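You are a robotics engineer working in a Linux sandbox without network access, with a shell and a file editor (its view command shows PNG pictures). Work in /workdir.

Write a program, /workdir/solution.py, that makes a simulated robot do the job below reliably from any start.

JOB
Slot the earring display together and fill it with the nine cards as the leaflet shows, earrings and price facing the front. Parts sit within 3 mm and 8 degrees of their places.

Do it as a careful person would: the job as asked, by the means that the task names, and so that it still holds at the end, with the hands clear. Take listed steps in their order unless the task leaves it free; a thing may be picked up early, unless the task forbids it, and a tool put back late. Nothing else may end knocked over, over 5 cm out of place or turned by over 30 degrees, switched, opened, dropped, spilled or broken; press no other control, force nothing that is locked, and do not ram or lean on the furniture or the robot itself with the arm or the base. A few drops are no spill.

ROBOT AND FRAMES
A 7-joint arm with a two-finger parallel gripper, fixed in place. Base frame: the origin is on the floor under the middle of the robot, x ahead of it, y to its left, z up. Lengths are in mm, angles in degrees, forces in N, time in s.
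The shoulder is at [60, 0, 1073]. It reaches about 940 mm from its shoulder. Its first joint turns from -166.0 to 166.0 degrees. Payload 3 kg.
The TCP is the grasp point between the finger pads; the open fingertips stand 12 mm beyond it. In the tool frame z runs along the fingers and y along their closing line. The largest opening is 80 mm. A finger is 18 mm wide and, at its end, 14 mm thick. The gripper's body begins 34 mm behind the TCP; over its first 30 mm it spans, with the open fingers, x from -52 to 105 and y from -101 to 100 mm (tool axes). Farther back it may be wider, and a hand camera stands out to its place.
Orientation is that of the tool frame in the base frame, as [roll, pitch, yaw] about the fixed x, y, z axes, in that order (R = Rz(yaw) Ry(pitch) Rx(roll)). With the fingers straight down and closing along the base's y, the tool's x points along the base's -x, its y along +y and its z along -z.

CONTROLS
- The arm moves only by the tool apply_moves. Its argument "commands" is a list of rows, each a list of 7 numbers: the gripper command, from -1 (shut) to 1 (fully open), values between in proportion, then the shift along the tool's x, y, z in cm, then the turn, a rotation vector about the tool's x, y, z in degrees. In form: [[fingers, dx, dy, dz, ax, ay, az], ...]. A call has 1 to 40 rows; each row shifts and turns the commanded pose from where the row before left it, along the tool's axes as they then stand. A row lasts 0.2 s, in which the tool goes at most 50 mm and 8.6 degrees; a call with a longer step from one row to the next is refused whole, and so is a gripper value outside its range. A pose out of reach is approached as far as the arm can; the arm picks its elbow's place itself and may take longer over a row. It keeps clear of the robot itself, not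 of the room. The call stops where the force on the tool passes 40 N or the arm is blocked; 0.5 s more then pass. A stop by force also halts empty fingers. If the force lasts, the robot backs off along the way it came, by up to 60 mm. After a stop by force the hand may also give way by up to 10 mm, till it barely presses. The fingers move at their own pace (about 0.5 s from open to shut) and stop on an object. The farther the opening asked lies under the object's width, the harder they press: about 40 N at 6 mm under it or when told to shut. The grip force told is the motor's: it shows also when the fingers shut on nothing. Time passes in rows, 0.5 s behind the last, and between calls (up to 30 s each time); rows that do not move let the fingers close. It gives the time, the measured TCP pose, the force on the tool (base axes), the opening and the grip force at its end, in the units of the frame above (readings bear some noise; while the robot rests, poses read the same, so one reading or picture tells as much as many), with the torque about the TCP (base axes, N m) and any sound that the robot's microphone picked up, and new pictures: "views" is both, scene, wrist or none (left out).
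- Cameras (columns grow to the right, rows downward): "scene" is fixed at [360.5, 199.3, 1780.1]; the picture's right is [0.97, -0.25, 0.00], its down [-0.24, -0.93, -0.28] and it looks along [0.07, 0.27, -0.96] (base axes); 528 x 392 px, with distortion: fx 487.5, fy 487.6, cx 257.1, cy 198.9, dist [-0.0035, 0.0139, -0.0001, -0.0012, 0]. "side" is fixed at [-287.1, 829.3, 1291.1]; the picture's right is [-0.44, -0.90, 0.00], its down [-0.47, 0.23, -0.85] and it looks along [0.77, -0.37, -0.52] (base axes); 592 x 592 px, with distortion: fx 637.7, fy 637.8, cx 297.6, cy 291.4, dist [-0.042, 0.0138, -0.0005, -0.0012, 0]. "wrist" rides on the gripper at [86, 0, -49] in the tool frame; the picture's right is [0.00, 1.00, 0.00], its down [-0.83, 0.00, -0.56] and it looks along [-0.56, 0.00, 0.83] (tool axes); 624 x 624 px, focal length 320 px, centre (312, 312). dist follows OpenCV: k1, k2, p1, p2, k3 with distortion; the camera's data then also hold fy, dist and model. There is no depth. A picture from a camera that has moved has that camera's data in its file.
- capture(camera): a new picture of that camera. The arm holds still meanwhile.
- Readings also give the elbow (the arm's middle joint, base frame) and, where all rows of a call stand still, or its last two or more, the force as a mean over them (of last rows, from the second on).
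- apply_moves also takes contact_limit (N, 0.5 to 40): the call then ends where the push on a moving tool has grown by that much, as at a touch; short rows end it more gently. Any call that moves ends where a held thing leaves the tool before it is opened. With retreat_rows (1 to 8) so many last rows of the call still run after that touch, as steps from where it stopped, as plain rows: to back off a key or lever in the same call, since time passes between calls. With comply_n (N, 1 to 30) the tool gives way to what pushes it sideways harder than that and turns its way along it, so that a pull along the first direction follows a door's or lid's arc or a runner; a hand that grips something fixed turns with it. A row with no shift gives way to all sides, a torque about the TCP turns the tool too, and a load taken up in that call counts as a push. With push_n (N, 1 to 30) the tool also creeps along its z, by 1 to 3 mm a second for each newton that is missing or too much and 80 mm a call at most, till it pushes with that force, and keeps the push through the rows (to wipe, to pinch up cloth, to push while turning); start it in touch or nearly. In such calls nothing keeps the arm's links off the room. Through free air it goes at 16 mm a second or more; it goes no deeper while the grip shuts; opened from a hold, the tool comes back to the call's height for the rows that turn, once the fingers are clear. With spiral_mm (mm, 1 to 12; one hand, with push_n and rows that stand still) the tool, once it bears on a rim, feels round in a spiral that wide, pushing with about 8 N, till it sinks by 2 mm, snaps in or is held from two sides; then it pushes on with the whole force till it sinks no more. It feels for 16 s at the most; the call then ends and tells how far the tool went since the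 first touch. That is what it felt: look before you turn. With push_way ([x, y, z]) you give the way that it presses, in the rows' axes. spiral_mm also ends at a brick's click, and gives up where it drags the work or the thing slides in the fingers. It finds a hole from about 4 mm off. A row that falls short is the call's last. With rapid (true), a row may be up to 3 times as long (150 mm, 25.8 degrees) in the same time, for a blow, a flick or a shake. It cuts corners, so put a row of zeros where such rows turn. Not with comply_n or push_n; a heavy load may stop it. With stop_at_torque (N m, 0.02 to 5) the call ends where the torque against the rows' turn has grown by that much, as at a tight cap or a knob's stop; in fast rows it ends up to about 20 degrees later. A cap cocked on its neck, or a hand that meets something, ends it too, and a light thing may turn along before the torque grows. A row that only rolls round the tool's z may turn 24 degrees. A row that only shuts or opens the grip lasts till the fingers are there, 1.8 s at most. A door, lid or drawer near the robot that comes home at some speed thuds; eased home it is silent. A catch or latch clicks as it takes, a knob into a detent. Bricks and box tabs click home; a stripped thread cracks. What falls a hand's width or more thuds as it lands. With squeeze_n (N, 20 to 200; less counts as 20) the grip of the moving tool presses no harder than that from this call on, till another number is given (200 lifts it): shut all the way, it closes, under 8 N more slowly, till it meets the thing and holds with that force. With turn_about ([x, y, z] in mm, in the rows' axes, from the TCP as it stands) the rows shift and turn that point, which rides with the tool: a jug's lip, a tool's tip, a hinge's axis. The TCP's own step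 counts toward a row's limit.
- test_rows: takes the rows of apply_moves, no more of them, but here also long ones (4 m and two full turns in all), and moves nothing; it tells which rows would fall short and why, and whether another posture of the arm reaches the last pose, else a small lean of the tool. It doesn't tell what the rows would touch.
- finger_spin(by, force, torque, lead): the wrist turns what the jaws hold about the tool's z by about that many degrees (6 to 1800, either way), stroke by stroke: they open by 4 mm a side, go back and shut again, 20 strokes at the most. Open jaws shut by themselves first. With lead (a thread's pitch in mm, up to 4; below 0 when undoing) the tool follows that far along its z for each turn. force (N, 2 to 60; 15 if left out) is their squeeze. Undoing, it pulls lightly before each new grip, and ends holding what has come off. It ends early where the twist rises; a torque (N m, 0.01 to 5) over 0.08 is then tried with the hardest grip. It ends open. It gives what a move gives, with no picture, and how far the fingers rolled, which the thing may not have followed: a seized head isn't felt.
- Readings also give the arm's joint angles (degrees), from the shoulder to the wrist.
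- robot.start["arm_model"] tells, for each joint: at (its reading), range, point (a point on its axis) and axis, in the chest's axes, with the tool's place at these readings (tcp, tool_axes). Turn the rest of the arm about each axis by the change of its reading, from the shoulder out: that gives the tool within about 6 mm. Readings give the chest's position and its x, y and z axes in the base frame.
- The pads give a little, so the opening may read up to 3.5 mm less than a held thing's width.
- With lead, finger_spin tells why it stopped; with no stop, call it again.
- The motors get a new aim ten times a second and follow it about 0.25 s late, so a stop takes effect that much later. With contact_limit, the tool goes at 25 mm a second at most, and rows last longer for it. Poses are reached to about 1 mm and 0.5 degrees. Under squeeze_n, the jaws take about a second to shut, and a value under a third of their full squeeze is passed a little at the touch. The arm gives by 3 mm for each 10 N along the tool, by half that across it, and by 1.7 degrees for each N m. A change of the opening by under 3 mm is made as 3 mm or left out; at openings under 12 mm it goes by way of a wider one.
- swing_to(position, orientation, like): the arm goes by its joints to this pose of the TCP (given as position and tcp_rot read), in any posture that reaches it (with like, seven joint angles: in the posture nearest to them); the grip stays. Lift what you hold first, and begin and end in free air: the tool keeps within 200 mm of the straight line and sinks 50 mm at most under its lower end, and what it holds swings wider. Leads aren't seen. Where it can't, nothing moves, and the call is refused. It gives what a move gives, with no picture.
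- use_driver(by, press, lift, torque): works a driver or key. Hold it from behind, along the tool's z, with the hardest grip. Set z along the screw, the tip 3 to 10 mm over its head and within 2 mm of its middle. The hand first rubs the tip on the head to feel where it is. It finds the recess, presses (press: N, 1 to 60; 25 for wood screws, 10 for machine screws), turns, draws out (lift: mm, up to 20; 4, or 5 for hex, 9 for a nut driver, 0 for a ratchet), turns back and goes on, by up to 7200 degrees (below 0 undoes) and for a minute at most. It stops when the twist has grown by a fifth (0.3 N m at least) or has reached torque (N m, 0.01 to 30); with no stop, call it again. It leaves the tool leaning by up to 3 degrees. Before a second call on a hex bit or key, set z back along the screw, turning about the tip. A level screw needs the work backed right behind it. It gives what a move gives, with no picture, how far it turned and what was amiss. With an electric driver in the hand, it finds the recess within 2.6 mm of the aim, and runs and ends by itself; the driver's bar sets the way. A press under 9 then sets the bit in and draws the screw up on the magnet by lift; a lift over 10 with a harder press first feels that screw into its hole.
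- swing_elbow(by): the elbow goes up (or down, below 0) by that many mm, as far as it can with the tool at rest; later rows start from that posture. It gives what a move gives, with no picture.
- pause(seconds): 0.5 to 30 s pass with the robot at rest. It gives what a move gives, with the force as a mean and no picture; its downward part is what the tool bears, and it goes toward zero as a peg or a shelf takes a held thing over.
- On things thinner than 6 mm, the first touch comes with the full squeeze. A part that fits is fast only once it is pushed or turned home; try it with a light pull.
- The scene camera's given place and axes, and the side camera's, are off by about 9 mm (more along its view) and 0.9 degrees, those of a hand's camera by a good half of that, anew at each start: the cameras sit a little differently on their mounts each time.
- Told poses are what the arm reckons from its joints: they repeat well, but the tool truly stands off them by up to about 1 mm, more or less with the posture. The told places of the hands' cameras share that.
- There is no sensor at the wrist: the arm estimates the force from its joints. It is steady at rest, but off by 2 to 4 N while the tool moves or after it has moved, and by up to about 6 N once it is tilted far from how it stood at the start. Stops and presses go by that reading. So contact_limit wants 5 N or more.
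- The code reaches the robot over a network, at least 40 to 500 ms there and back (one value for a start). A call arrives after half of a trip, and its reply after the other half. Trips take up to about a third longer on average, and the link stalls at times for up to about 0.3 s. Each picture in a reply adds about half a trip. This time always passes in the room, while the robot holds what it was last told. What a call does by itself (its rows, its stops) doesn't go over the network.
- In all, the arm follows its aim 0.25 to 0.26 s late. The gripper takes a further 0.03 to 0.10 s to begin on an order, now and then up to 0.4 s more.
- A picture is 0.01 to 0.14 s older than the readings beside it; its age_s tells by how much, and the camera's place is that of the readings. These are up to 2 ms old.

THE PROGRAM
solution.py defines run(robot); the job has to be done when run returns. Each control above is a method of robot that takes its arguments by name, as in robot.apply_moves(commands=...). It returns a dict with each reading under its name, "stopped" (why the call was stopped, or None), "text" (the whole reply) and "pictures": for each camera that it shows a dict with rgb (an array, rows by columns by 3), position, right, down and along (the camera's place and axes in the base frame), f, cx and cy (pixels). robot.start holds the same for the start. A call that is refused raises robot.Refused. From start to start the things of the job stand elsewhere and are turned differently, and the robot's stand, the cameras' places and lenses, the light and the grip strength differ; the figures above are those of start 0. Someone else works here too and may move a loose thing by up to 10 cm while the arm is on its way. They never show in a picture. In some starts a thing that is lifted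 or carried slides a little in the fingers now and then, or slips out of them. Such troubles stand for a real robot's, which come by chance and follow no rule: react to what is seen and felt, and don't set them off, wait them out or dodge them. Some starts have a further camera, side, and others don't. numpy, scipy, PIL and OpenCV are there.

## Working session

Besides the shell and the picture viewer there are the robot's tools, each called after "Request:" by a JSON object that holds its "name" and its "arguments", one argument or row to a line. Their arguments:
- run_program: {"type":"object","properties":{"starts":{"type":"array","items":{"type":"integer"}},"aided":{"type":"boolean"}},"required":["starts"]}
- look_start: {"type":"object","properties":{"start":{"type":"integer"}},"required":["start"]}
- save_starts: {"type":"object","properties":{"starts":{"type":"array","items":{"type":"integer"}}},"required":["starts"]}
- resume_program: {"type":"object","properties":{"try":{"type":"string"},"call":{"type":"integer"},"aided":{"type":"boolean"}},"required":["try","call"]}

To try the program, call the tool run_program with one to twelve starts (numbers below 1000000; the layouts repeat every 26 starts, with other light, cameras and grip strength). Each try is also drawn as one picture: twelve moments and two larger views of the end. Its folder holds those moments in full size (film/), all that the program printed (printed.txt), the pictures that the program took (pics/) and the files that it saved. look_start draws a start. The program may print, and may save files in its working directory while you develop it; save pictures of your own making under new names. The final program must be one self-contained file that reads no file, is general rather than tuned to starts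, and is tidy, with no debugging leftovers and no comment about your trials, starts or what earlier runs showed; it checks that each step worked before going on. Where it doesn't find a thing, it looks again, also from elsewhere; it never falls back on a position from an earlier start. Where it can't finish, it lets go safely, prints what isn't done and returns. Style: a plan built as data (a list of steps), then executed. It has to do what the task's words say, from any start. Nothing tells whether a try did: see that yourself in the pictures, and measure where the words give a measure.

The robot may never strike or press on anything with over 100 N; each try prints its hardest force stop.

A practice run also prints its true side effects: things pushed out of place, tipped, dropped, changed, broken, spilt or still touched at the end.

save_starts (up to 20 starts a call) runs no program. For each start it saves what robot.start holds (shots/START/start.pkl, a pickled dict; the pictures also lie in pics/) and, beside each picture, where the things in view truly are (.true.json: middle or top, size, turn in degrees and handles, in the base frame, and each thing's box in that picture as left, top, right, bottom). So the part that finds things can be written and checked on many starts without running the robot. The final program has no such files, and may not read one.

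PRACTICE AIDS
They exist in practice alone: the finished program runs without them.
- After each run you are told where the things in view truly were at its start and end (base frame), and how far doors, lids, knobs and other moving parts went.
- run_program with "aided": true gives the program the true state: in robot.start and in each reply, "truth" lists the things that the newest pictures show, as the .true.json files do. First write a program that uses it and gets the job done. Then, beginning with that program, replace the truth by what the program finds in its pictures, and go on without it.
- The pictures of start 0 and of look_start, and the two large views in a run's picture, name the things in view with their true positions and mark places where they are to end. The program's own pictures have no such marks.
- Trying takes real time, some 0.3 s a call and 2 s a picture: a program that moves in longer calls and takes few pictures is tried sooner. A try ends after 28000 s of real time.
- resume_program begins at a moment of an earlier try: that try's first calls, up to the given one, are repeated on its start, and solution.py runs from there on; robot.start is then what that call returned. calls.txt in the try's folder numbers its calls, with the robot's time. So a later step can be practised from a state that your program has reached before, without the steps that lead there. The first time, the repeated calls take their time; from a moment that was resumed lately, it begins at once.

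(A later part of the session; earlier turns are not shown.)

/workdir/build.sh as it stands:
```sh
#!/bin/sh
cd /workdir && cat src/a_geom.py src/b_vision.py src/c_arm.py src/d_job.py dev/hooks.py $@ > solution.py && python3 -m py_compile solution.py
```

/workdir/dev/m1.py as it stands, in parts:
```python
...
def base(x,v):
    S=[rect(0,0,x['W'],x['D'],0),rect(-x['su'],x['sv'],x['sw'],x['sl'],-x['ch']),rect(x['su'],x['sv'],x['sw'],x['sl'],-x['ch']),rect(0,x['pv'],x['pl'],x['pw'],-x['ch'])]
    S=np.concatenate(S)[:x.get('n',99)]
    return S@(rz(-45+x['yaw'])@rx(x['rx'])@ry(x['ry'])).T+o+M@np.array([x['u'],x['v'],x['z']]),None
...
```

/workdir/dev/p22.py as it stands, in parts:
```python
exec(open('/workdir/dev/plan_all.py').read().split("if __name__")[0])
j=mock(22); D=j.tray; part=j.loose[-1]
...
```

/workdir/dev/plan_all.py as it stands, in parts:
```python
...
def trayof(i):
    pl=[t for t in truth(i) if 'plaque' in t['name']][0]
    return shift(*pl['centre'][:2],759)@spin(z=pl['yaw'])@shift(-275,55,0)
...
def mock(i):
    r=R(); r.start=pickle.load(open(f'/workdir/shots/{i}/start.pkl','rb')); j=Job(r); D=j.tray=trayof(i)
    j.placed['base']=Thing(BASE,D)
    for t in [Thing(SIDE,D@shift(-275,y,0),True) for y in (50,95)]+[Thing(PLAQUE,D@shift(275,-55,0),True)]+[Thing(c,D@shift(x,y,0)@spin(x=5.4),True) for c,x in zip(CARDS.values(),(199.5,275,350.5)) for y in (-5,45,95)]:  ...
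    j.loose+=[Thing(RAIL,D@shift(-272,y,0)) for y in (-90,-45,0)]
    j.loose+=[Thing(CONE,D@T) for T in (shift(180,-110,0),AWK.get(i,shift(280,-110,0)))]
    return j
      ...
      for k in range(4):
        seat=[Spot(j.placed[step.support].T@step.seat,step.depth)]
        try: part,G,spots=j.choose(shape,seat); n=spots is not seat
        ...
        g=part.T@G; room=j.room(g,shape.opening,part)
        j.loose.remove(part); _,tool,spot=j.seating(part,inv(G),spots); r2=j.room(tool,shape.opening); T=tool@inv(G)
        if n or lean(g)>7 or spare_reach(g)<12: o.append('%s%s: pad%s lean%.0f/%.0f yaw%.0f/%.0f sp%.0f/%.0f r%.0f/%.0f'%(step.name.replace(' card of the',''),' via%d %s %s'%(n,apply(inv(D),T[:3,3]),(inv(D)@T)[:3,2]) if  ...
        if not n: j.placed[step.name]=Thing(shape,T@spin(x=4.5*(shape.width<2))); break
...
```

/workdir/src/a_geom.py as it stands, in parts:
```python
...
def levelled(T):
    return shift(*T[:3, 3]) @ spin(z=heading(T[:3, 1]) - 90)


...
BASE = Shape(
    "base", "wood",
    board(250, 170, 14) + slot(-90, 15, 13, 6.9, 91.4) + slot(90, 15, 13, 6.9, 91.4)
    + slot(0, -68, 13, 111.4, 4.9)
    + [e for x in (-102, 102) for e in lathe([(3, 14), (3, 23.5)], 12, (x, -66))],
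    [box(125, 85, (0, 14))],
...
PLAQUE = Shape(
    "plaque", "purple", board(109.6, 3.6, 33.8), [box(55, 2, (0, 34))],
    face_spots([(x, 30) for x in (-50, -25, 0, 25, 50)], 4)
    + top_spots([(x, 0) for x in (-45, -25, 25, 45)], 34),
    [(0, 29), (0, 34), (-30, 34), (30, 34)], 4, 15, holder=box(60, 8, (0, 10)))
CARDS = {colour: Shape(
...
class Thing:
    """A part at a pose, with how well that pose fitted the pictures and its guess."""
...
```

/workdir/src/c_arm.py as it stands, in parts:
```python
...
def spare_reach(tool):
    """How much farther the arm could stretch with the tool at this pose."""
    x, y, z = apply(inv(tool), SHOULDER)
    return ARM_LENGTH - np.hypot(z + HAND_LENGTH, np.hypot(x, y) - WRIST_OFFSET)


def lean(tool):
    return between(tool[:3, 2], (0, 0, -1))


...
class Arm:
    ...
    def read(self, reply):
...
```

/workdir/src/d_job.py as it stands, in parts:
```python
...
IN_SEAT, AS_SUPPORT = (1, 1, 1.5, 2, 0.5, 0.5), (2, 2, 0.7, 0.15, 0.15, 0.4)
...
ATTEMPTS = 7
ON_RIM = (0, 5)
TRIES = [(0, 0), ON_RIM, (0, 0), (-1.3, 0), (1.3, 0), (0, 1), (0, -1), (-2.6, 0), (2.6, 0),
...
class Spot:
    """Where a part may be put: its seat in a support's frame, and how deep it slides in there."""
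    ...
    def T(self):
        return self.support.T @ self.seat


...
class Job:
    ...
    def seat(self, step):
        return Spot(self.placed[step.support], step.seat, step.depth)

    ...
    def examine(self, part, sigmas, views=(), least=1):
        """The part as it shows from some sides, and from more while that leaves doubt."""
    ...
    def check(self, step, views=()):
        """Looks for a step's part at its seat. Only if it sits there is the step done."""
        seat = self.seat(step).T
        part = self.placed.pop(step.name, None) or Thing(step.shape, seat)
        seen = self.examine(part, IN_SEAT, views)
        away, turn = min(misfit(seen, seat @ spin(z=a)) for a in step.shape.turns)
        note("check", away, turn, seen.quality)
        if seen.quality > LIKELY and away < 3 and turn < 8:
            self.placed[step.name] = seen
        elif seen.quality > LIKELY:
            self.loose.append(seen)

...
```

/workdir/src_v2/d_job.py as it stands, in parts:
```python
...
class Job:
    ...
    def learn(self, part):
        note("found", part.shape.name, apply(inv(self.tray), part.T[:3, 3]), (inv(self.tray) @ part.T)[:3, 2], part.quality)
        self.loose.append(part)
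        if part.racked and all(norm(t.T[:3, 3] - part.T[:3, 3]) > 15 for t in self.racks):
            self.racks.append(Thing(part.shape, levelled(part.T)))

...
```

```bash
cd /workdir && python3 - <<'E'
p='src/d_job.py'; s=open(p).read()
s=s.replace('''        part = self.placed.pop(step.name, None) or Thing(step.shape, seat)
        seen = self.examine(part, IN_SEAT, views)
''','''        seen = self.examine(self.placed.setdefault(step.name, Thing(step.shape, seat)), IN_SEAT, views)
        del self.placed[step.name]
''')
s=s.replace("ON_RIM = (0, 5)","ON_RIM = (5, 5)")
open(p,'w').write(s)
p='dev/plan_all.py'; s=open(p).read()
s=s.replace("D=j.tray=trayof(i)\n    j.placed['base']=Thing(BASE,D)","D=j.base.T=trayof(i)")
s=s.replace(": j.learn(t)",": j.loose.append(t)")
s=s.replace("seat=[Spot(j.placed[step.support].T@step.seat,step.depth)]","seat=[j.seat(step)]")
s=s.replace("        j.loose.remove(part); _,tool","        if part.racked: j.emptied.append(Thing(shape,levelled(part.T),True))\n        j.loose.remove(part); _,tool")
s=s.replace("if n or lean(g)>7 or spare_reach(g)<12:","if n or lean(g)>27 or spare_reach(g)<5 or shape is PLAQUE and (G[2,3]>36 or r2<2):")
open(p,'w').write(s)
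E
./build.sh; (python3 dev/plan_all.py 0 1 2 3 4 5 6 7 8 9 10 11 12 > /tmp/p1.txt 2>&1 &) ; python3 dev/plan_all.py 13 14 15 16 17 18 19 20 21 22 23 24 25 > /tmp/p2.txt 2>&1; sleep 5; cat /tmp/p1.txt /tmp/p2.txt | cut -c1-170
```

```text
0 15s plaque: pad[ 0. 34.] lean0/0 yaw90/90 sp199/242 r2/3
1 14s plaque: pad[ 0. 34.] lean0/0 yaw90/90 sp214/234 r2/3
2 15s plaque: pad[ 0. 34.] lean0/0 yaw90/90 sp199/242 r2/3
3 19s right side via1 [-275.   50.    0.] [-0.  0.  1.]: pad[44. 78.] lean25/25 yaw90/90 sp7/50 r7/10
     plaque: pad[ 0. 34.] lean0/0 yaw90/90 sp152/193 r2/3
4 15s plaque: pad[ 0. 34.] lean0/0 yaw90/90 sp158/246 r2/3
5 15s plaque: pad[ 0. 34.] lean0/0 yaw90/90 sp134/242 r2/3
6 17s plaque: pad[ 0. 34.] lean0/0 yaw90/90 sp115/197 r2/3
7 16s plaque: pad[ 0. 34.] lean0/0 yaw90/90 sp214/234 r2/3
8 17s plaque: pad[ 0. 34.] lean0/0 yaw90/90 sp180/247 r2/3
9 19s plaque: pad[ 0. 34.] lean0/0 yaw90/90 sp199/242 r2/3
10 53s right cone via1 [-330.   -45.8   15.3] [-0.  -1.  -0.2]: pad[ 0. 12.] lean5/19 yaw95/0 sp32/288 r6/4
     right cone via1 [-255.   -59.8    5.1] [-0.  -0.4  0.9]: pad[ 0. 12.] lean29/51 yaw0/0 sp302/106 r3/5
     plaque: pad[ 0. 34.] lean0/0 yaw90/90 sp244/345 r2/3
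11 16s plaque: pad[ 0. 34.] lean0/0 yaw90/90 sp91/192 r2/3
     black top row: pad[-20.  66.] lean45/45 yaw90/90 sp2/60 r32/23
12 16s plaque: pad[ 0. 34.] lean0/0 yaw90/90 sp115/197 r2/3
13 16s plaque: pad[ 0. 34.] lean0/0 yaw90/90 sp214/234 r2/3
14 16s plaque: pad[ 0. 34.] lean0/0 yaw90/90 sp134/242 r2/3
15 16s plaque: pad[ 0. 34.] lean0/0 yaw90/90 sp135/197 r2/3
16 14s plaque: pad[ 0. 34.] lean0/0 yaw90/90 sp245/292 r2/3
17 49s right cone via1 [-315.   -70.8   15.3] [-0.  -1.  -0.2]: pad[ 0. 12.] lean1/1 yaw101/0 sp104/201 r6/6
     right cone via1 [-240.   -84.8    5.1] [-0.  -0.4  0.9]: pad[ 0. 12.] lean29/51 yaw0/0 sp263/71 r3/5
     plaque: pad[ 0. 34.] lean0/0 yaw90/90 sp225/296 r2/3
18 56s right cone via1 [-300.   -70.8   15.3] [-0.  -1.  -0.2]: pad[ 0. 12.] lean1/1 yaw92/0 sp67/141 r6/6
     right cone via1 [-235.2  -95.     5.1] [0.4 0.  0.9]: pad[ 0. 12.] lean29/51 yaw0/90 sp204/74 r3/5
     plaque: pad[ 0. 34.] lean0/0 yaw90/90 sp199/242 r2/3
19 18s plaque: pad[ 0. 34.] lean0/0 yaw90/90 sp175/291 r2/3
20 15s plaque: pad[ 0. 34.] lean0/0 yaw90/90 sp180/247 r2/3
21 16s plaque: pad[ 0. 34.] lean0/0 yaw90/90 sp115/197 r2/3
22 17s right cone via1 [-225.  -95.    0.] [-0.  0.  1.]: pad[ 0. 47.] lean21/21 yaw141/6 sp12/105 r3/33
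     plaque: pad[ 0. 34.] lean0/0 yaw90/90 sp154/214 r2/3
23 51s right cone via1 [-315.  -119.2   15.3] [ 0.   1.  -0.2]: pad[ 0. 12.] lean11/11 yaw-89/-1 sp10/265 r2/2
     right cone via1 [-240.   -84.8    5.1] [-0.  -0.4  0.9]: pad[ 0. 12.] lean29/51 yaw-180/0 sp127/51 r3/5
     plaque: pad[ 0. 34.] lean0/0 yaw90/90 sp134/242 r2/3
24 15s plaque: pad[ 0. 34.] lean0/0 yaw90/90 sp201/295 r2/3
25 50s right cone via1 [-300.   -70.8   15.3] [-0.  -1.  -0.2]: pad[ 0. 12.] lean1/1 yaw88/0 sp158/181 r6/6
     right cone via1 [-225.   -84.8    5.1] [-0.  -0.4  0.9]: pad[ 0. 12.] lean29/51 yaw0/0 sp242/58 r3/5
     plaque: pad[ 0. 34.] lean0/0 yaw90/90 sp245/292 r2/3
```

```bash
cd /workdir && sed -i 's/\[(0, 29), (0, 34), (-30, 34), (30, 34)\], 4, 15/[(0, 34), (-30, 34), (30, 34)], 4, 19/' src/a_geom.py && ./build.sh && grep -n "4, 19" solution.py && cat > lg.sh <<'E'
#!/usr/bin/env python3
"""lg.sh RUN [all]: the steps of a run in which something stood out."""
import sys,re
run=sys.argv[1]; full=len(sys.argv)>2
steps=[[]]
for l in open(f'/workdir/runs/{run}/log.txt'):
    tag,_,t=l.strip().partition('] ')
    if t.startswith('=='): steps.append([])
    steps[-1].append((tag[1:],t))
for st in steps:
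    T=[t for _,t in st]; why=[]
    n=lambda k:sum(t.startswith(k) for t in T)
    if n('MISHAP') or n('in (')>1 or n('look')>2 or n('stopover') or n('search'): why.append('!')
    num=lambda t:[float(x) for x in re.findall(r'-?\d+\.\d+',t)]
    for t in T:
        v=num(t)
        if t.startswith('in hand') and (abs(v[2])>2.5 or v[6]<0.7 or v[7]>v[6]+0.1): why.append(t)
        if t.startswith('track') and (max(map(abs,v[:2]))>1.5 or v[6]<0.8): why.append(t)
        if t.startswith('support') and (max(map(abs,v[:2]))>1.8 or v[6]<0.8): why.append(t)
        if t.startswith('check') and (v[0]>2 or v[2]<0.8): why.append(t)
        if t.startswith('review') and (v[3]>2 or v[5]<0.75): why.append(t)
    if full and (sys.argv[2]=='all' or sys.argv[2] in T[0]):
        print(' '.join(f'[{a}] {t}' if t.startswith(('==','MISHAP','in hand','look')) else t for a,t in st if not t.startswith(('found','review'))))
    elif why and not full:
        print(T[0][:32],f'[{st[0][0]}]',' ; '.join([w for w in why if w!='!'][:5]),'| ins',n('in ('),'looks',n('look'),[t[7:] for t in T if t.startswith('MISHAP')],[t for t in T if t.startswith('stopover')])
print(open(f'/workdir/runs/{run}/printed.txt').read().strip().split('\n')[-1][:200])
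E
```

```text
232:    [(0, 34), (-30, 34), (30, 34)], 4, 19, holder=box(60, 8, (0, 10)))
```

Request:
{"name": "run_program", "arguments": {
  "starts": [29,36,43,48,30,34],
  "aided": true
}}

```text
start 29: the program ran to its end; ended at 2571 s after 1229 calls; force stops 0; side effects: none; picture: runs/017_start29/film.png
truly, at the start (base frame, mm): stepped side middle [324.0, 755.0, 805.0], turned -135.0 degrees; stepped side middle [356.0, 787.0, 805.0], turned -135.0 degrees; slotted rail middle [227.0, 654.0, 769.0], turned -44.0 degrees; pink display card middle [618.0, 378.0, 795.0], turned -45.0 degrees; teal display card middle [671.0, 325.0, 795.0], turned -45.0 degrees; black display card middle [725.0, 271.0, 795.0], turned -45.0 degrees; slotted rail middle [259.0, 686.0, 769.0], turned -46.0 degrees; teal display card middle [707.0, 360.0, 795.0], turned -45.0 degrees; black display card middle [760.0, 307.0, 795.0], turned -45.0 degrees; pink display card middle [653.0, 414.0, 795.0], turned -45.0 degrees; slotted rail middle [290.0, 718.0, 769.0], turned -45.0 degrees; black display card middle [795.0, 342.0, 795.0], turned -45.0 degrees; pink display card middle [688.0, 449.0, 795.0], turned -45.0 degrees; teal display card middle [742.0, 396.0, 795.0], turned -45.0 degrees; price plaque middle [638.0, 292.0, 776.0], turned -45.0 degrees; ring cone middle [575.0, 366.0, 784.0], turned -96.0 degrees
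truly, at the end (base frame, mm): stepped side middle [430.0, 599.0, 809.0], turned -45.0 degrees; stepped side middle [557.0, 471.0, 809.0], turned -45.0 degrees; slotted rail middle [464.0, 505.0, 794.0], turned -45.0 degrees; pink display card middle [411.0, 551.0, 830.0], turned -45.0 degrees; teal display card middle [461.0, 502.0, 830.0], turned -45.0 degrees; black display card middle [722.0, 267.0, 800.0], turned -47.0 degrees; slotted rail middle [492.0, 534.0, 824.0], turned -45.0 degrees; teal display card middle [439.0, 580.0, 860.0], turned -45.0 degrees; black display card middle [510.0, 453.0, 830.0], turned -45.0 degrees; pink display card middle [538.0, 481.0, 860.0], turned -45.0 degrees; slotted rail middle [520.0, 562.0, 854.0], turned -45.0 degrees; black display card middle [638.0, 410.0, 772.0], turned -44.0 degrees; pink display card middle [686.0, 446.0, 795.0], turned -45.0 degrees; teal display card middle [739.0, 392.0, 795.0], turned -45.0 degrees; price plaque middle [434.0, 476.0, 780.0], turned -45.0 degrees; ring cone middle [508.0, 405.0, 798.0], turned -80.0 degrees
plaque: the hand has no room at the place
putting the plaque away: the hand has no room at the place
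putting the plaque away: the hand has no room at the place
plaque: the arm did not get there (out of reach)
black card of the front row: the black card does not go in
black card of the front row: the black card does not go in
teal card of the middle row: the teal card slid in the fingers
black card of the middle row: the black card slipped out of the fingers
black card of the middle row: no black card can be found
black card of the middle row: no black card can be found
black card of the middle row: no black card can be found
black card of the middle row: no black card can be found
black card of the middle row: no black card can be found
black card of the middle row: the black card is not where it was
Stopped: the black card of the middle row could not be fitted
Not done: black card of the middle row, pink card of the top row, teal card of the top row, black card of the top row

start 36: the program ran to its end; ended at 1767 s after 750 calls; force stops 0; side effects: none; picture: runs/017_start36/film.png
truly, at the start (base frame, mm): stepped side middle [288.0, 578.0, 805.0], turned -135.0 degrees; stepped side middle [320.0, 610.0, 805.0], turned -135.0 degrees; slotted rail middle [192.0, 477.0, 769.0], turned -44.0 degrees; pink display card middle [582.0, 202.0, 795.0], turned -45.0 degrees; teal display card middle [636.0, 148.0, 795.0], turned -45.0 degrees; black display card middle [689.0, 95.0, 795.0], turned -45.0 degrees; slotted rail middle [223.0, 509.0, 769.0], turned -46.0 degrees; teal display card middle [671.0, 183.0, 795.0], turned -45.0 degrees; black display card middle [725.0, 130.0, 795.0], turned -45.0 degrees; pink display card middle [618.0, 237.0, 795.0], turned -45.0 degrees; slotted rail middle [255.0, 541.0, 769.0], turned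 -45.0 degrees; black display card middle [760.0, 165.0, 795.0], turned -45.0 degrees; pink display card middle [653.0, 272.0, 795.0], turned -45.0 degrees; teal display card middle [707.0, 219.0, 795.0], turned -45.0 degrees; price plaque middle [603.0, 115.0, 776.0], turned -45.0 degrees; ring cone middle [817.0, 88.0, 763.0], turned -129.0 degrees
truly, at the end (base frame, mm): stepped side middle [395.0, 424.0, 809.0], turned -45.0 degrees; stepped side middle [522.0, 296.0, 809.0], turned -45.0 degrees; slotted rail middle [429.0, 331.0, 794.0], turned -45.0 degrees; pink display card middle [582.0, 201.0, 795.0], turned -45.0 degrees; teal display card middle [635.0, 147.0, 795.0], turned -45.0 degrees; black display card middle [689.0, 94.0, 795.0], turned -45.0 degrees; slotted rail middle [457.0, 359.0, 824.0], turned -45.0 degrees; teal display card middle [671.0, 183.0, 795.0], turned -45.0 degrees; black display card middle [724.0, 129.0, 795.0], turned -45.0 degrees; pink display card middle [617.0, 236.0, 795.0], turned -45.0 degrees; slotted rail middle [485.0, 387.0, 854.0], turned -45.0 degrees; black display card middle [759.0, 165.0, 795.0], turned -45.0 degrees; pink display card middle [652.0, 272.0, 795.0], turned -45.0 degrees; teal display card middle [706.0, 218.0, 795.0], turned -45.0 degrees; price plaque middle [400.0, 301.0, 780.0], turned -45.0 degrees; ring cone middle [473.0, 230.0, 798.0], turned -88.0 degrees
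plaque: no plaque can be found
plaque: the arm did not get there (out of reach)
plaque: no plaque can be found
plaque: no plaque can be found
plaque: no plaque can be found
plaque: no plaque can be found
Stopped: the plaque could not be fitted
Not done: plaque, pink card of the front row, teal card of the front row, black card of the front row, pink card of the middle row, teal card of the middle row, black card of the middle row, pink card of the top row, teal card of the top row, black card of the top row

start 43: the program ran to its end; ended at 1794 s after 933 calls; force stops 0; side effects: none; picture: runs/017_start43/film.png
truly, at the start (base frame, mm): stepped side middle [289.0, 649.0, 805.0], turned -135.0 degrees; stepped side middle [320.0, 681.0, 805.0], turned -135.0 degrees; slotted rail middle [192.0, 548.0, 769.0], turned -44.0 degrees; pink display card middle [582.0, 272.0, 795.0], turned -45.0 degrees; teal display card middle [636.0, 219.0, 795.0], turned -45.0 degrees; black display card middle [689.0, 165.0, 795.0], turned -45.0 degrees; slotted rail middle [223.0, 580.0, 769.0], turned -46.0 degrees; teal display card middle [671.0, 254.0, 795.0], turned -45.0 degrees; black display card middle [725.0, 201.0, 795.0], turned -45.0 degrees; pink display card middle [618.0, 308.0, 795.0], turned -45.0 degrees; slotted rail middle [255.0, 612.0, 769.0], turned -45.0 degrees; black display card middle [760.0, 236.0, 795.0], turned -45.0 degrees; pink display card middle [653.0, 343.0, 795.0], turned -45.0 degrees; teal display card middle [707.0, 289.0, 795.0], turned -45.0 degrees; price plaque middle [603.0, 186.0, 776.0], turned -45.0 degrees; ring cone middle [398.0, 305.0, 784.0], turned -19.0 degrees
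truly, at the end (base frame, mm): stepped side middle [394.0, 492.0, 809.0], turned -45.0 degrees; stepped side middle [521.0, 365.0, 809.0], turned -45.0 degrees; slotted rail middle [427.0, 399.0, 794.0], turned -45.0 degrees; pink display card middle [375.0, 445.0, 830.0], turned -45.0 degrees; teal display card middle [425.0, 395.0, 830.0], turned -45.0 degrees; black display card middle [476.0, 343.0, 834.0], turned -44.0 degrees; slotted rail middle [456.0, 427.0, 824.0], turned -45.0 degrees; teal display card middle [669.0, 252.0, 795.0], turned -45.0 degrees; black display card middle [493.0, 366.0, 831.0], turned -45.0 degrees; pink display card middle [616.0, 306.0, 795.0], turned -45.0 degrees; slotted rail middle [484.0, 455.0, 854.0], turned -45.0 degrees; black display card middle [758.0, 233.0, 800.0], turned -44.0 degrees; pink display card middle [651.0, 341.0, 795.0], turned -45.0 degrees; teal display card middle [705.0, 287.0, 795.0], turned -45.0 degrees; price plaque middle [399.0, 370.0, 780.0], turned -45.0 degrees; ring cone middle [471.0, 299.0, 798.0], turned -20.0 degrees
black card of the front row: the black card does not go in
black card of the front row: the black card does not go in
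black card of the front row: the black card does not go in
black card of the front row: no black card can be found
black card of the front row: no black card can be found
Stopped: the black card of the front row could not be fitted
Not done: black card of the front row, pink card of the middle row, teal card of the middle row, black card of the middle row, pink card of the top row, teal card of the top row, black card of the top row

start 48: the program ran to its end; ended at 1499 s after 483 calls; force stops 0; side effects: none; picture: runs/017_start48/film.png
truly, at the start (base frame, mm): stepped side middle [763.0, 305.0, 805.0], turned 180.0 degrees; stepped side middle [808.0, 305.0, 805.0], turned 180.0 degrees; slotted rail middle [623.0, 302.0, 769.0], turned -89.0 degrees; pink display card middle [704.0, -169.0, 795.0], turned -90.0 degrees; teal display card middle [704.0, -245.0, 795.0], turned -90.0 degrees; black display card middle [704.0, -321.0, 795.0], turned -90.0 degrees; slotted rail middle [668.0, 302.0, 769.0], turned -91.0 degrees; teal display card middle [754.0, -245.0, 795.0], turned -90.0 degrees; black display card middle [754.0, -321.0, 795.0], turned -90.0 degrees; pink display card middle [754.0, -169.0, 795.0], turned -90.0 degrees; slotted rail middle [713.0, 302.0, 769.0], turned -90.0 degrees; black display card middle [804.0, -321.0, 795.0], turned -90.0 degrees; pink display card middle [804.0, -169.0, 795.0], turned -90.0 degrees; teal display card middle [804.0, -245.0, 795.0], turned -90.0 degrees; price plaque middle [658.0, -245.0, 776.0], turned -90.0 degrees; ring cone middle [824.0, -385.0, 775.0], turned -131.0 degrees
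truly, at the end (base frame, mm): stepped side middle [728.0, 120.0, 809.0], turned -90.0 degrees; stepped side middle [765.0, 306.0, 777.0], turned -180.0 degrees; slotted rail middle [623.0, 302.0, 769.0], turned -89.0 degrees; pink display card middle [704.0, -169.0, 795.0], turned -90.0 degrees; teal display card middle [704.0, -245.0, 795.0], turned -90.0 degrees; black display card middle [704.0, -321.0, 795.0], turned -90.0 degrees; slotted rail middle [668.0, 302.0, 769.0], turned -91.0 degrees; teal display card middle [754.0, -245.0, 795.0], turned -90.0 degrees; black display card middle [754.0, -321.0, 795.0], turned -90.0 degrees; pink display card middle [754.0, -169.0, 795.0], turned -90.0 degrees; slotted rail middle [713.0, 302.0, 769.0], turned -90.0 degrees; black display card middle [804.0, -321.0, 795.0], turned -90.0 degrees; pink display card middle [804.0, -169.0, 795.0], turned -90.0 degrees; teal display card middle [804.0, -245.0, 795.0], turned -90.0 degrees; price plaque middle [658.0, -245.0, 776.0], turned -90.0 degrees; ring cone middle [824.0, -385.0, 775.0], turned -131.0 degrees
right side: the side slid in the fingers
putting the side away: the side slipped out of the fingers
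right side: no side can be found
right side: no side can be found
right side: no side can be found
right side: no side can be found
right side: no side can be found
right side: no side can be found
Stopped: the right side could not be fitted
Not done: right side, front rail, middle rail, top rail, left cone, right cone, plaque, pink card of the front row, teal card of the front row, black card of the front row, pink card of the middle row, teal card of the middle row, black card of the middle row, pink card of the top row, teal card of the top row, black card of the top row

start 30: the program ran to its end; ended at 985 s after 640 calls; force stops 0; side effects: none; picture: runs/017_start30/film.png
truly, at the start (base frame, mm): stepped side middle [359.0, 649.0, 805.0], turned -135.0 degrees; stepped side middle [391.0, 681.0, 805.0], turned -135.0 degrees; slotted rail middle [262.0, 548.0, 769.0], turned -44.0 degrees; pink display card middle [653.0, 272.0, 795.0], turned -45.0 degrees; teal display card middle [707.0, 219.0, 795.0], turned -45.0 degrees; black display card middle [760.0, 165.0, 795.0], turned -45.0 degrees; slotted rail middle [294.0, 580.0, 769.0], turned -46.0 degrees; teal display card middle [742.0, 254.0, 795.0], turned -45.0 degrees; black display card middle [795.0, 201.0, 795.0], turned -45.0 degrees; pink display card middle [689.0, 308.0, 795.0], turned -45.0 degrees; slotted rail middle [326.0, 612.0, 769.0], turned -45.0 degrees; black display card middle [831.0, 236.0, 795.0], turned -45.0 degrees; pink display card middle [724.0, 343.0, 795.0], turned -45.0 degrees; teal display card middle [777.0, 289.0, 795.0], turned -45.0 degrees; price plaque middle [674.0, 186.0, 776.0], turned -45.0 degrees; ring cone middle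 [593.0, 180.0, 784.0], turned 168.0 degrees
truly, at the end (base frame, mm): stepped side middle [466.0, 494.0, 809.0], turned -45.0 degrees; stepped side middle [593.0, 367.0, 809.0], turned -45.0 degrees; slotted rail middle [500.0, 401.0, 794.0], turned -45.0 degrees; pink display card middle [447.0, 447.0, 830.0], turned -45.0 degrees; teal display card middle [501.0, 401.0, 830.0], turned -45.0 degrees; black display card middle [546.0, 349.0, 830.0], turned -45.0 degrees; slotted rail middle [529.0, 429.0, 824.0], turned -45.0 degrees; teal display card middle [477.0, 475.0, 860.0], turned -45.0 degrees; black display card middle [526.0, 425.0, 860.0], turned -45.0 degrees; pink display card middle [575.0, 376.0, 860.0], turned -45.0 degrees; slotted rail middle [557.0, 457.0, 854.0], turned -45.0 degrees; black display card middle [505.0, 503.0, 890.0], turned -45.0 degrees; pink display card middle [554.0, 454.0, 890.0], turned -45.0 degrees; teal display card middle [603.0, 405.0, 890.0], turned -45.0 degrees; price plaque middle [470.0, 372.0, 780.0], turned -45.0 degrees; ring cone middle [400.0, 445.0, 798.0], turned -163.0 degrees
teal card of the top row: the teal card does not go in
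All is in place.

start 34: the program ran to its end; ended at 1228 s after 761 calls; force stops 0; side effects: none; picture: runs/017_start34/film.png
truly, at the start (base frame, mm): stepped side middle [324.0, 685.0, 805.0], turned -135.0 degrees; stepped side middle [356.0, 716.0, 805.0], turned -135.0 degrees; slotted rail middle [164.0, 627.0, 769.0], turned -40.0 degrees; pink display card middle [618.0, 308.0, 795.0], turned -45.0 degrees; teal display card middle [671.0, 254.0, 795.0], turned -45.0 degrees; black display card middle [725.0, 201.0, 795.0], turned -45.0 degrees; slotted rail middle [259.0, 615.0, 769.0], turned -46.0 degrees; teal display card middle [707.0, 290.0, 795.0], turned -45.0 degrees; black display card middle [760.0, 236.0, 795.0], turned -45.0 degrees; pink display card middle [653.0, 343.0, 795.0], turned -45.0 degrees; slotted rail middle [290.0, 647.0, 769.0], turned -45.0 degrees; black display card middle [795.0, 271.0, 795.0], turned -45.0 degrees; pink display card middle [688.0, 378.0, 795.0], turned -45.0 degrees; teal display card middle [742.0, 325.0, 795.0], turned -45.0 degrees; price plaque middle [638.0, 221.0, 776.0], turned -45.0 degrees; ring cone middle [527.0, 257.0, 784.0], turned 22.0 degrees
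truly, at the end (base frame, mm): stepped side middle [432.0, 526.0, 809.0], turned -45.0 degrees; stepped side middle [559.0, 398.0, 809.0], turned -45.0 degrees; slotted rail middle [466.0, 433.0, 794.0], turned -45.0 degrees; pink display card middle [617.0, 307.0, 795.0], turned -45.0 degrees; teal display card middle [671.0, 254.0, 795.0], turned -45.0 degrees; black display card middle [724.0, 200.0, 795.0], turned -45.0 degrees; slotted rail middle [494.0, 461.0, 824.0], turned -45.0 degrees; teal display card middle [706.0, 289.0, 795.0], turned -45.0 degrees; black display card middle [760.0, 236.0, 795.0], turned -45.0 degrees; pink display card middle [653.0, 343.0, 795.0], turned -45.0 degrees; slotted rail middle [292.0, 651.0, 769.0], turned -45.0 degrees; black display card middle [795.0, 271.0, 795.0], turned -45.0 degrees; pink display card middle [688.0, 378.0, 795.0], turned -45.0 degrees; teal display card middle [741.0, 325.0, 795.0], turned -45.0 degrees; price plaque middle [639.0, 222.0, 776.0], turned -45.0 degrees; ring cone middle [528.0, 258.0, 784.0], turned 22.0 degrees
middle rail: the rail is not where it was
middle rail: the rail does not go in
middle rail: the rail does not go in
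middle rail: the rail does not go in
middle rail: the rail does not go in
middle rail: the rail does not go in
Stopped: the middle rail could not be fitted
Not done: middle rail, top rail, left cone, right cone, plaque, pink card of the front row, teal card of the front row, black card of the front row, pink card of the middle row, teal card of the middle row, black card of the middle row, pink card of the top row, teal card of the top row, black card of the top row
```

```bash
cd /workdir && for s in 29 36 43 48 30 34; do echo "=== $s"; ./lg.sh 017_start$s | cut -c1-420; done
```

```text
=== 29
== right side [s13 c43] track (0.0 0.0 0.0) (0.0 0.0 -0.0) 0.00 | ins 4 looks 3 [] ['stopover (-274.9 50.6 0.2) (0.0 0.0 1.0)']
== front rail [s24 c99]  | ins 7 looks 8 [] []
== middle rail [s47 c216] in hand (0.0 0.3 -3.0) (-0.2 -0.0 -0.1) 0.90 0.91 | ins 3 looks 6 [] []
== plaque [s77 c360] track (-0.0 -0.0 0.0) (0.0 0.0 0.0) 0.00 | ins 2 looks 4 ['the hand has no room at the place', 'the arm did not get there (out of reach)'] []
== teal card of the front row [s105 c464] in hand (0.0 0.5 -1.0) (-0.2 0.0 -0.4) 0.69 0.71 | ins 1 looks 2 [] []
== black card of the front row [s110 c489] in hand (2.7 0.5 0.7) (-0.2 -1.3 0.1) 0.61 0.79 ; track (0.7 -0.0 0.1) (0.0 0.0 0.0) 0.00 ; track (1.0 0.0 0.0) (0.0 0.0 0.0) 0.00 ; track (0.2 0.0 -0.1) (0.0 0.0 0.0) 0.38 ; track (0.1 0.0 -0.1) (0.0 0.0 0.1) 0.38 | ins 31 looks 4 ['the black card does not go in', 'the black card does not go in'] []
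== teal card of the middle row [s162 c811] in hand (0.0 -0.1 -5.4) (-0.3 -0.0 -0.2) 0.84 0.87 | ins 2 looks 3 ['the teal card slid in the fingers'] []
== black card of the middle row [s174 c863] in hand (0.5 0.4 -0.7) (-0.2 -0.3 -0.1) 0.51 0.51 | ins 0 looks 4 ['the black card slipped out of the fingers', 'no black card can be found', 'no black card can be found', 'no black card can be found', 'no black card can be found', 'no black card can be found', 'the black card is not where it was'] []
Not done: black card of the middle row, pink card of the top row, teal card of the top row, black card of the top row
=== 36
== right side [s14 c41]  | ins 3 looks 2 [] []
== front rail [s21 c83]  | ins 3 looks 6 [] []
== middle rail [s36 c159]  | ins 2 looks 4 [] []
== right cone [s56 c248] track (-0.0 0.0 0.0) (0.0 0.0 -0.0) 0.00 | ins 3 looks 4 [] ['stopover (-330.0 -45.8 15.3) (-0.7 -0.7 -0.2)', 'stopover (-265.2 -70.0 5.1) (0.3 -0.3 0.9)']
== plaque [s73 c328] check 0.80 0.93 0.57 | ins 1 looks 5 ['no plaque can be found', 'the arm did not get there (out of reach)', 'no plaque can be found', 'no plaque can be found', 'no plaque can be found', 'no plaque can be found'] []
Not done: plaque, pink card of the front row, teal card of the front row, black card of the front row, pink card of the middle row, teal card of the middle row, black card of the middle row, pink card
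=== 43
== front rail [s19 c64]  | ins 2 looks 4 [] []
== left cone [s39 c154]  | ins 3 looks 6 [] ['stopover (-315.0 -70.8 15.3) (-0.7 -0.7 -0.2)', 'stopover (-250.2 -95.0 5.1) (0.3 -0.3 0.9)']
== right cone [s58 c230] in hand (1.8 0.2 0.3) (-0.5 -8.6 -0.2) 0.71 0.87 | ins 1 looks 2 [] []
== teal card of the front row [s93 c345] in hand (-0.1 0.9 -5.9) (0.7 0.0 0.7) 0.84 0.84 | ins 1 looks 2 [] []
== black card of the front row [s98 c369] in hand (0.0 -0.0 -3.7) (0.2 -0.0 -1.2) 0.87 0.84 ; track (0.9 -0.0 -0.2) (-0.0 0.0 -0.0) 0.00 ; track (0.6 0.0 -0.2) (0.0 0.0 0.0) 0.00 ; track (0.7 -0.0 -0.2) (-0.0 0.0 -0.0) 0.00 ; in hand (-7.5 1.4 -5.2) (1.1 5.8 -0.9) 0.82 0.98 | ins 46 looks 14 ['the black card does not go in', 'the black card does not go in', 'the black card does not go in', 'no black card can be found
Not done: black card of the front row, pink card of the middle row, teal card of the middle row, black card of the middle row, pink card of the top row, teal card of the top row, black card of the top
=== 48
== right side [s14 c49] in hand (-1.6 1.3 -11.0) (0.7 0.6 0.9) 0.67 0.78 ; in hand (0.2 1.3 -13.1) (0.3 -0.2 1.1) 0.92 0.87 ; track (0.0 -0.0 0.0) (0.0 0.0 -0.0) 0.00 | ins 1 looks 1 ['the side slid in the fingers', 'no side can be found', 'no side can be found', 'no side can be found', 'no side can be found', 'no side can be found', 'no side can be found'] []
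Not done: right side, front rail, middle rail, top rail, left cone, right cone, plaque, pink card of the front row, teal card of the front row, black card of the front row, pink card of the middle row
=== 30
== middle rail [s23 c91] in hand (-0.1 -0.4 0.4) (1.4 -0.2 0.1) 0.89 1.00 | ins 2 looks 4 [] []
== plaque [s48 c204] in hand (0.1 -0.7 -4.3) (-2.1 -0.0 0.0) 1.00 1.00 | ins 1 looks 2 [] []
== teal card of the front row [s58 c245]  | ins 7 looks 2 [] []
== black card of the front row [s69 c311] in hand (0.1 -0.1 -3.1) (0.1 -0.1 -0.2) 0.87 0.86 | ins 1 looks 2 [] []
== teal card of the middle row [s79 c358]  | ins 3 looks 2 [] []
== teal card of the top row [s96 c449] in hand (-0.2 -0.1 -5.3) (-0.1 0.1 -0.5) 0.86 0.88 ; check 2.30 4.02 0.91 | ins 15 looks 3 ['the teal card does not go in'] []
== black card of the top row [s120 c610] review plaque (-0.5 -67.8 20.8) (0.6 0.2) 0.58 ; review teal card of the top row (69.7 51.2 133.8) (0.3 0.2) 0.00 ; check 2.22 4.82 1.00 | ins 1 looks 4 [] []
All is in place.
=== 34
== right side [s13 c39] in hand (-0.1 -0.4 2.7) (-0.0 -0.1 -0.1) 0.90 0.87 ; check 3.56 0.87 0.90 ; track (3.5 -3.8 0.9) (-0.0 -0.0 -0.5) 1.00 | ins 6 looks 4 [] []
== front rail [s27 c119]  | ins 3 looks 6 [] []
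== middle rail [s42 c193] check 2.27 179.46 0.88 ; in hand (-0.2 0.6 13.6) (0.7 -0.2 -0.2) 1.00 1.00 ; track (0.0 0.0 0.0) (0.0 0.0 -0.0) 0.00 ; in hand (-0.3 0.2 9.8) (0.1 -0.1 0.0) 1.00 1.00 ; track (-0.0 0.0 0.0) (0.0 0.0 0.0) 0.00 | ins 63 looks 10 ['the rail is not where it was', 'the rail does not go in', 'the rail does not go in', 'the rail does not go in', 'the rail does not go in', 'the rail does not go in']
Not done: middle rail, top rail, left cone, right cone, plaque, pink card of the front row, teal card of the front row, black card of the front row, pink card of the middle row, teal card of the middl
```

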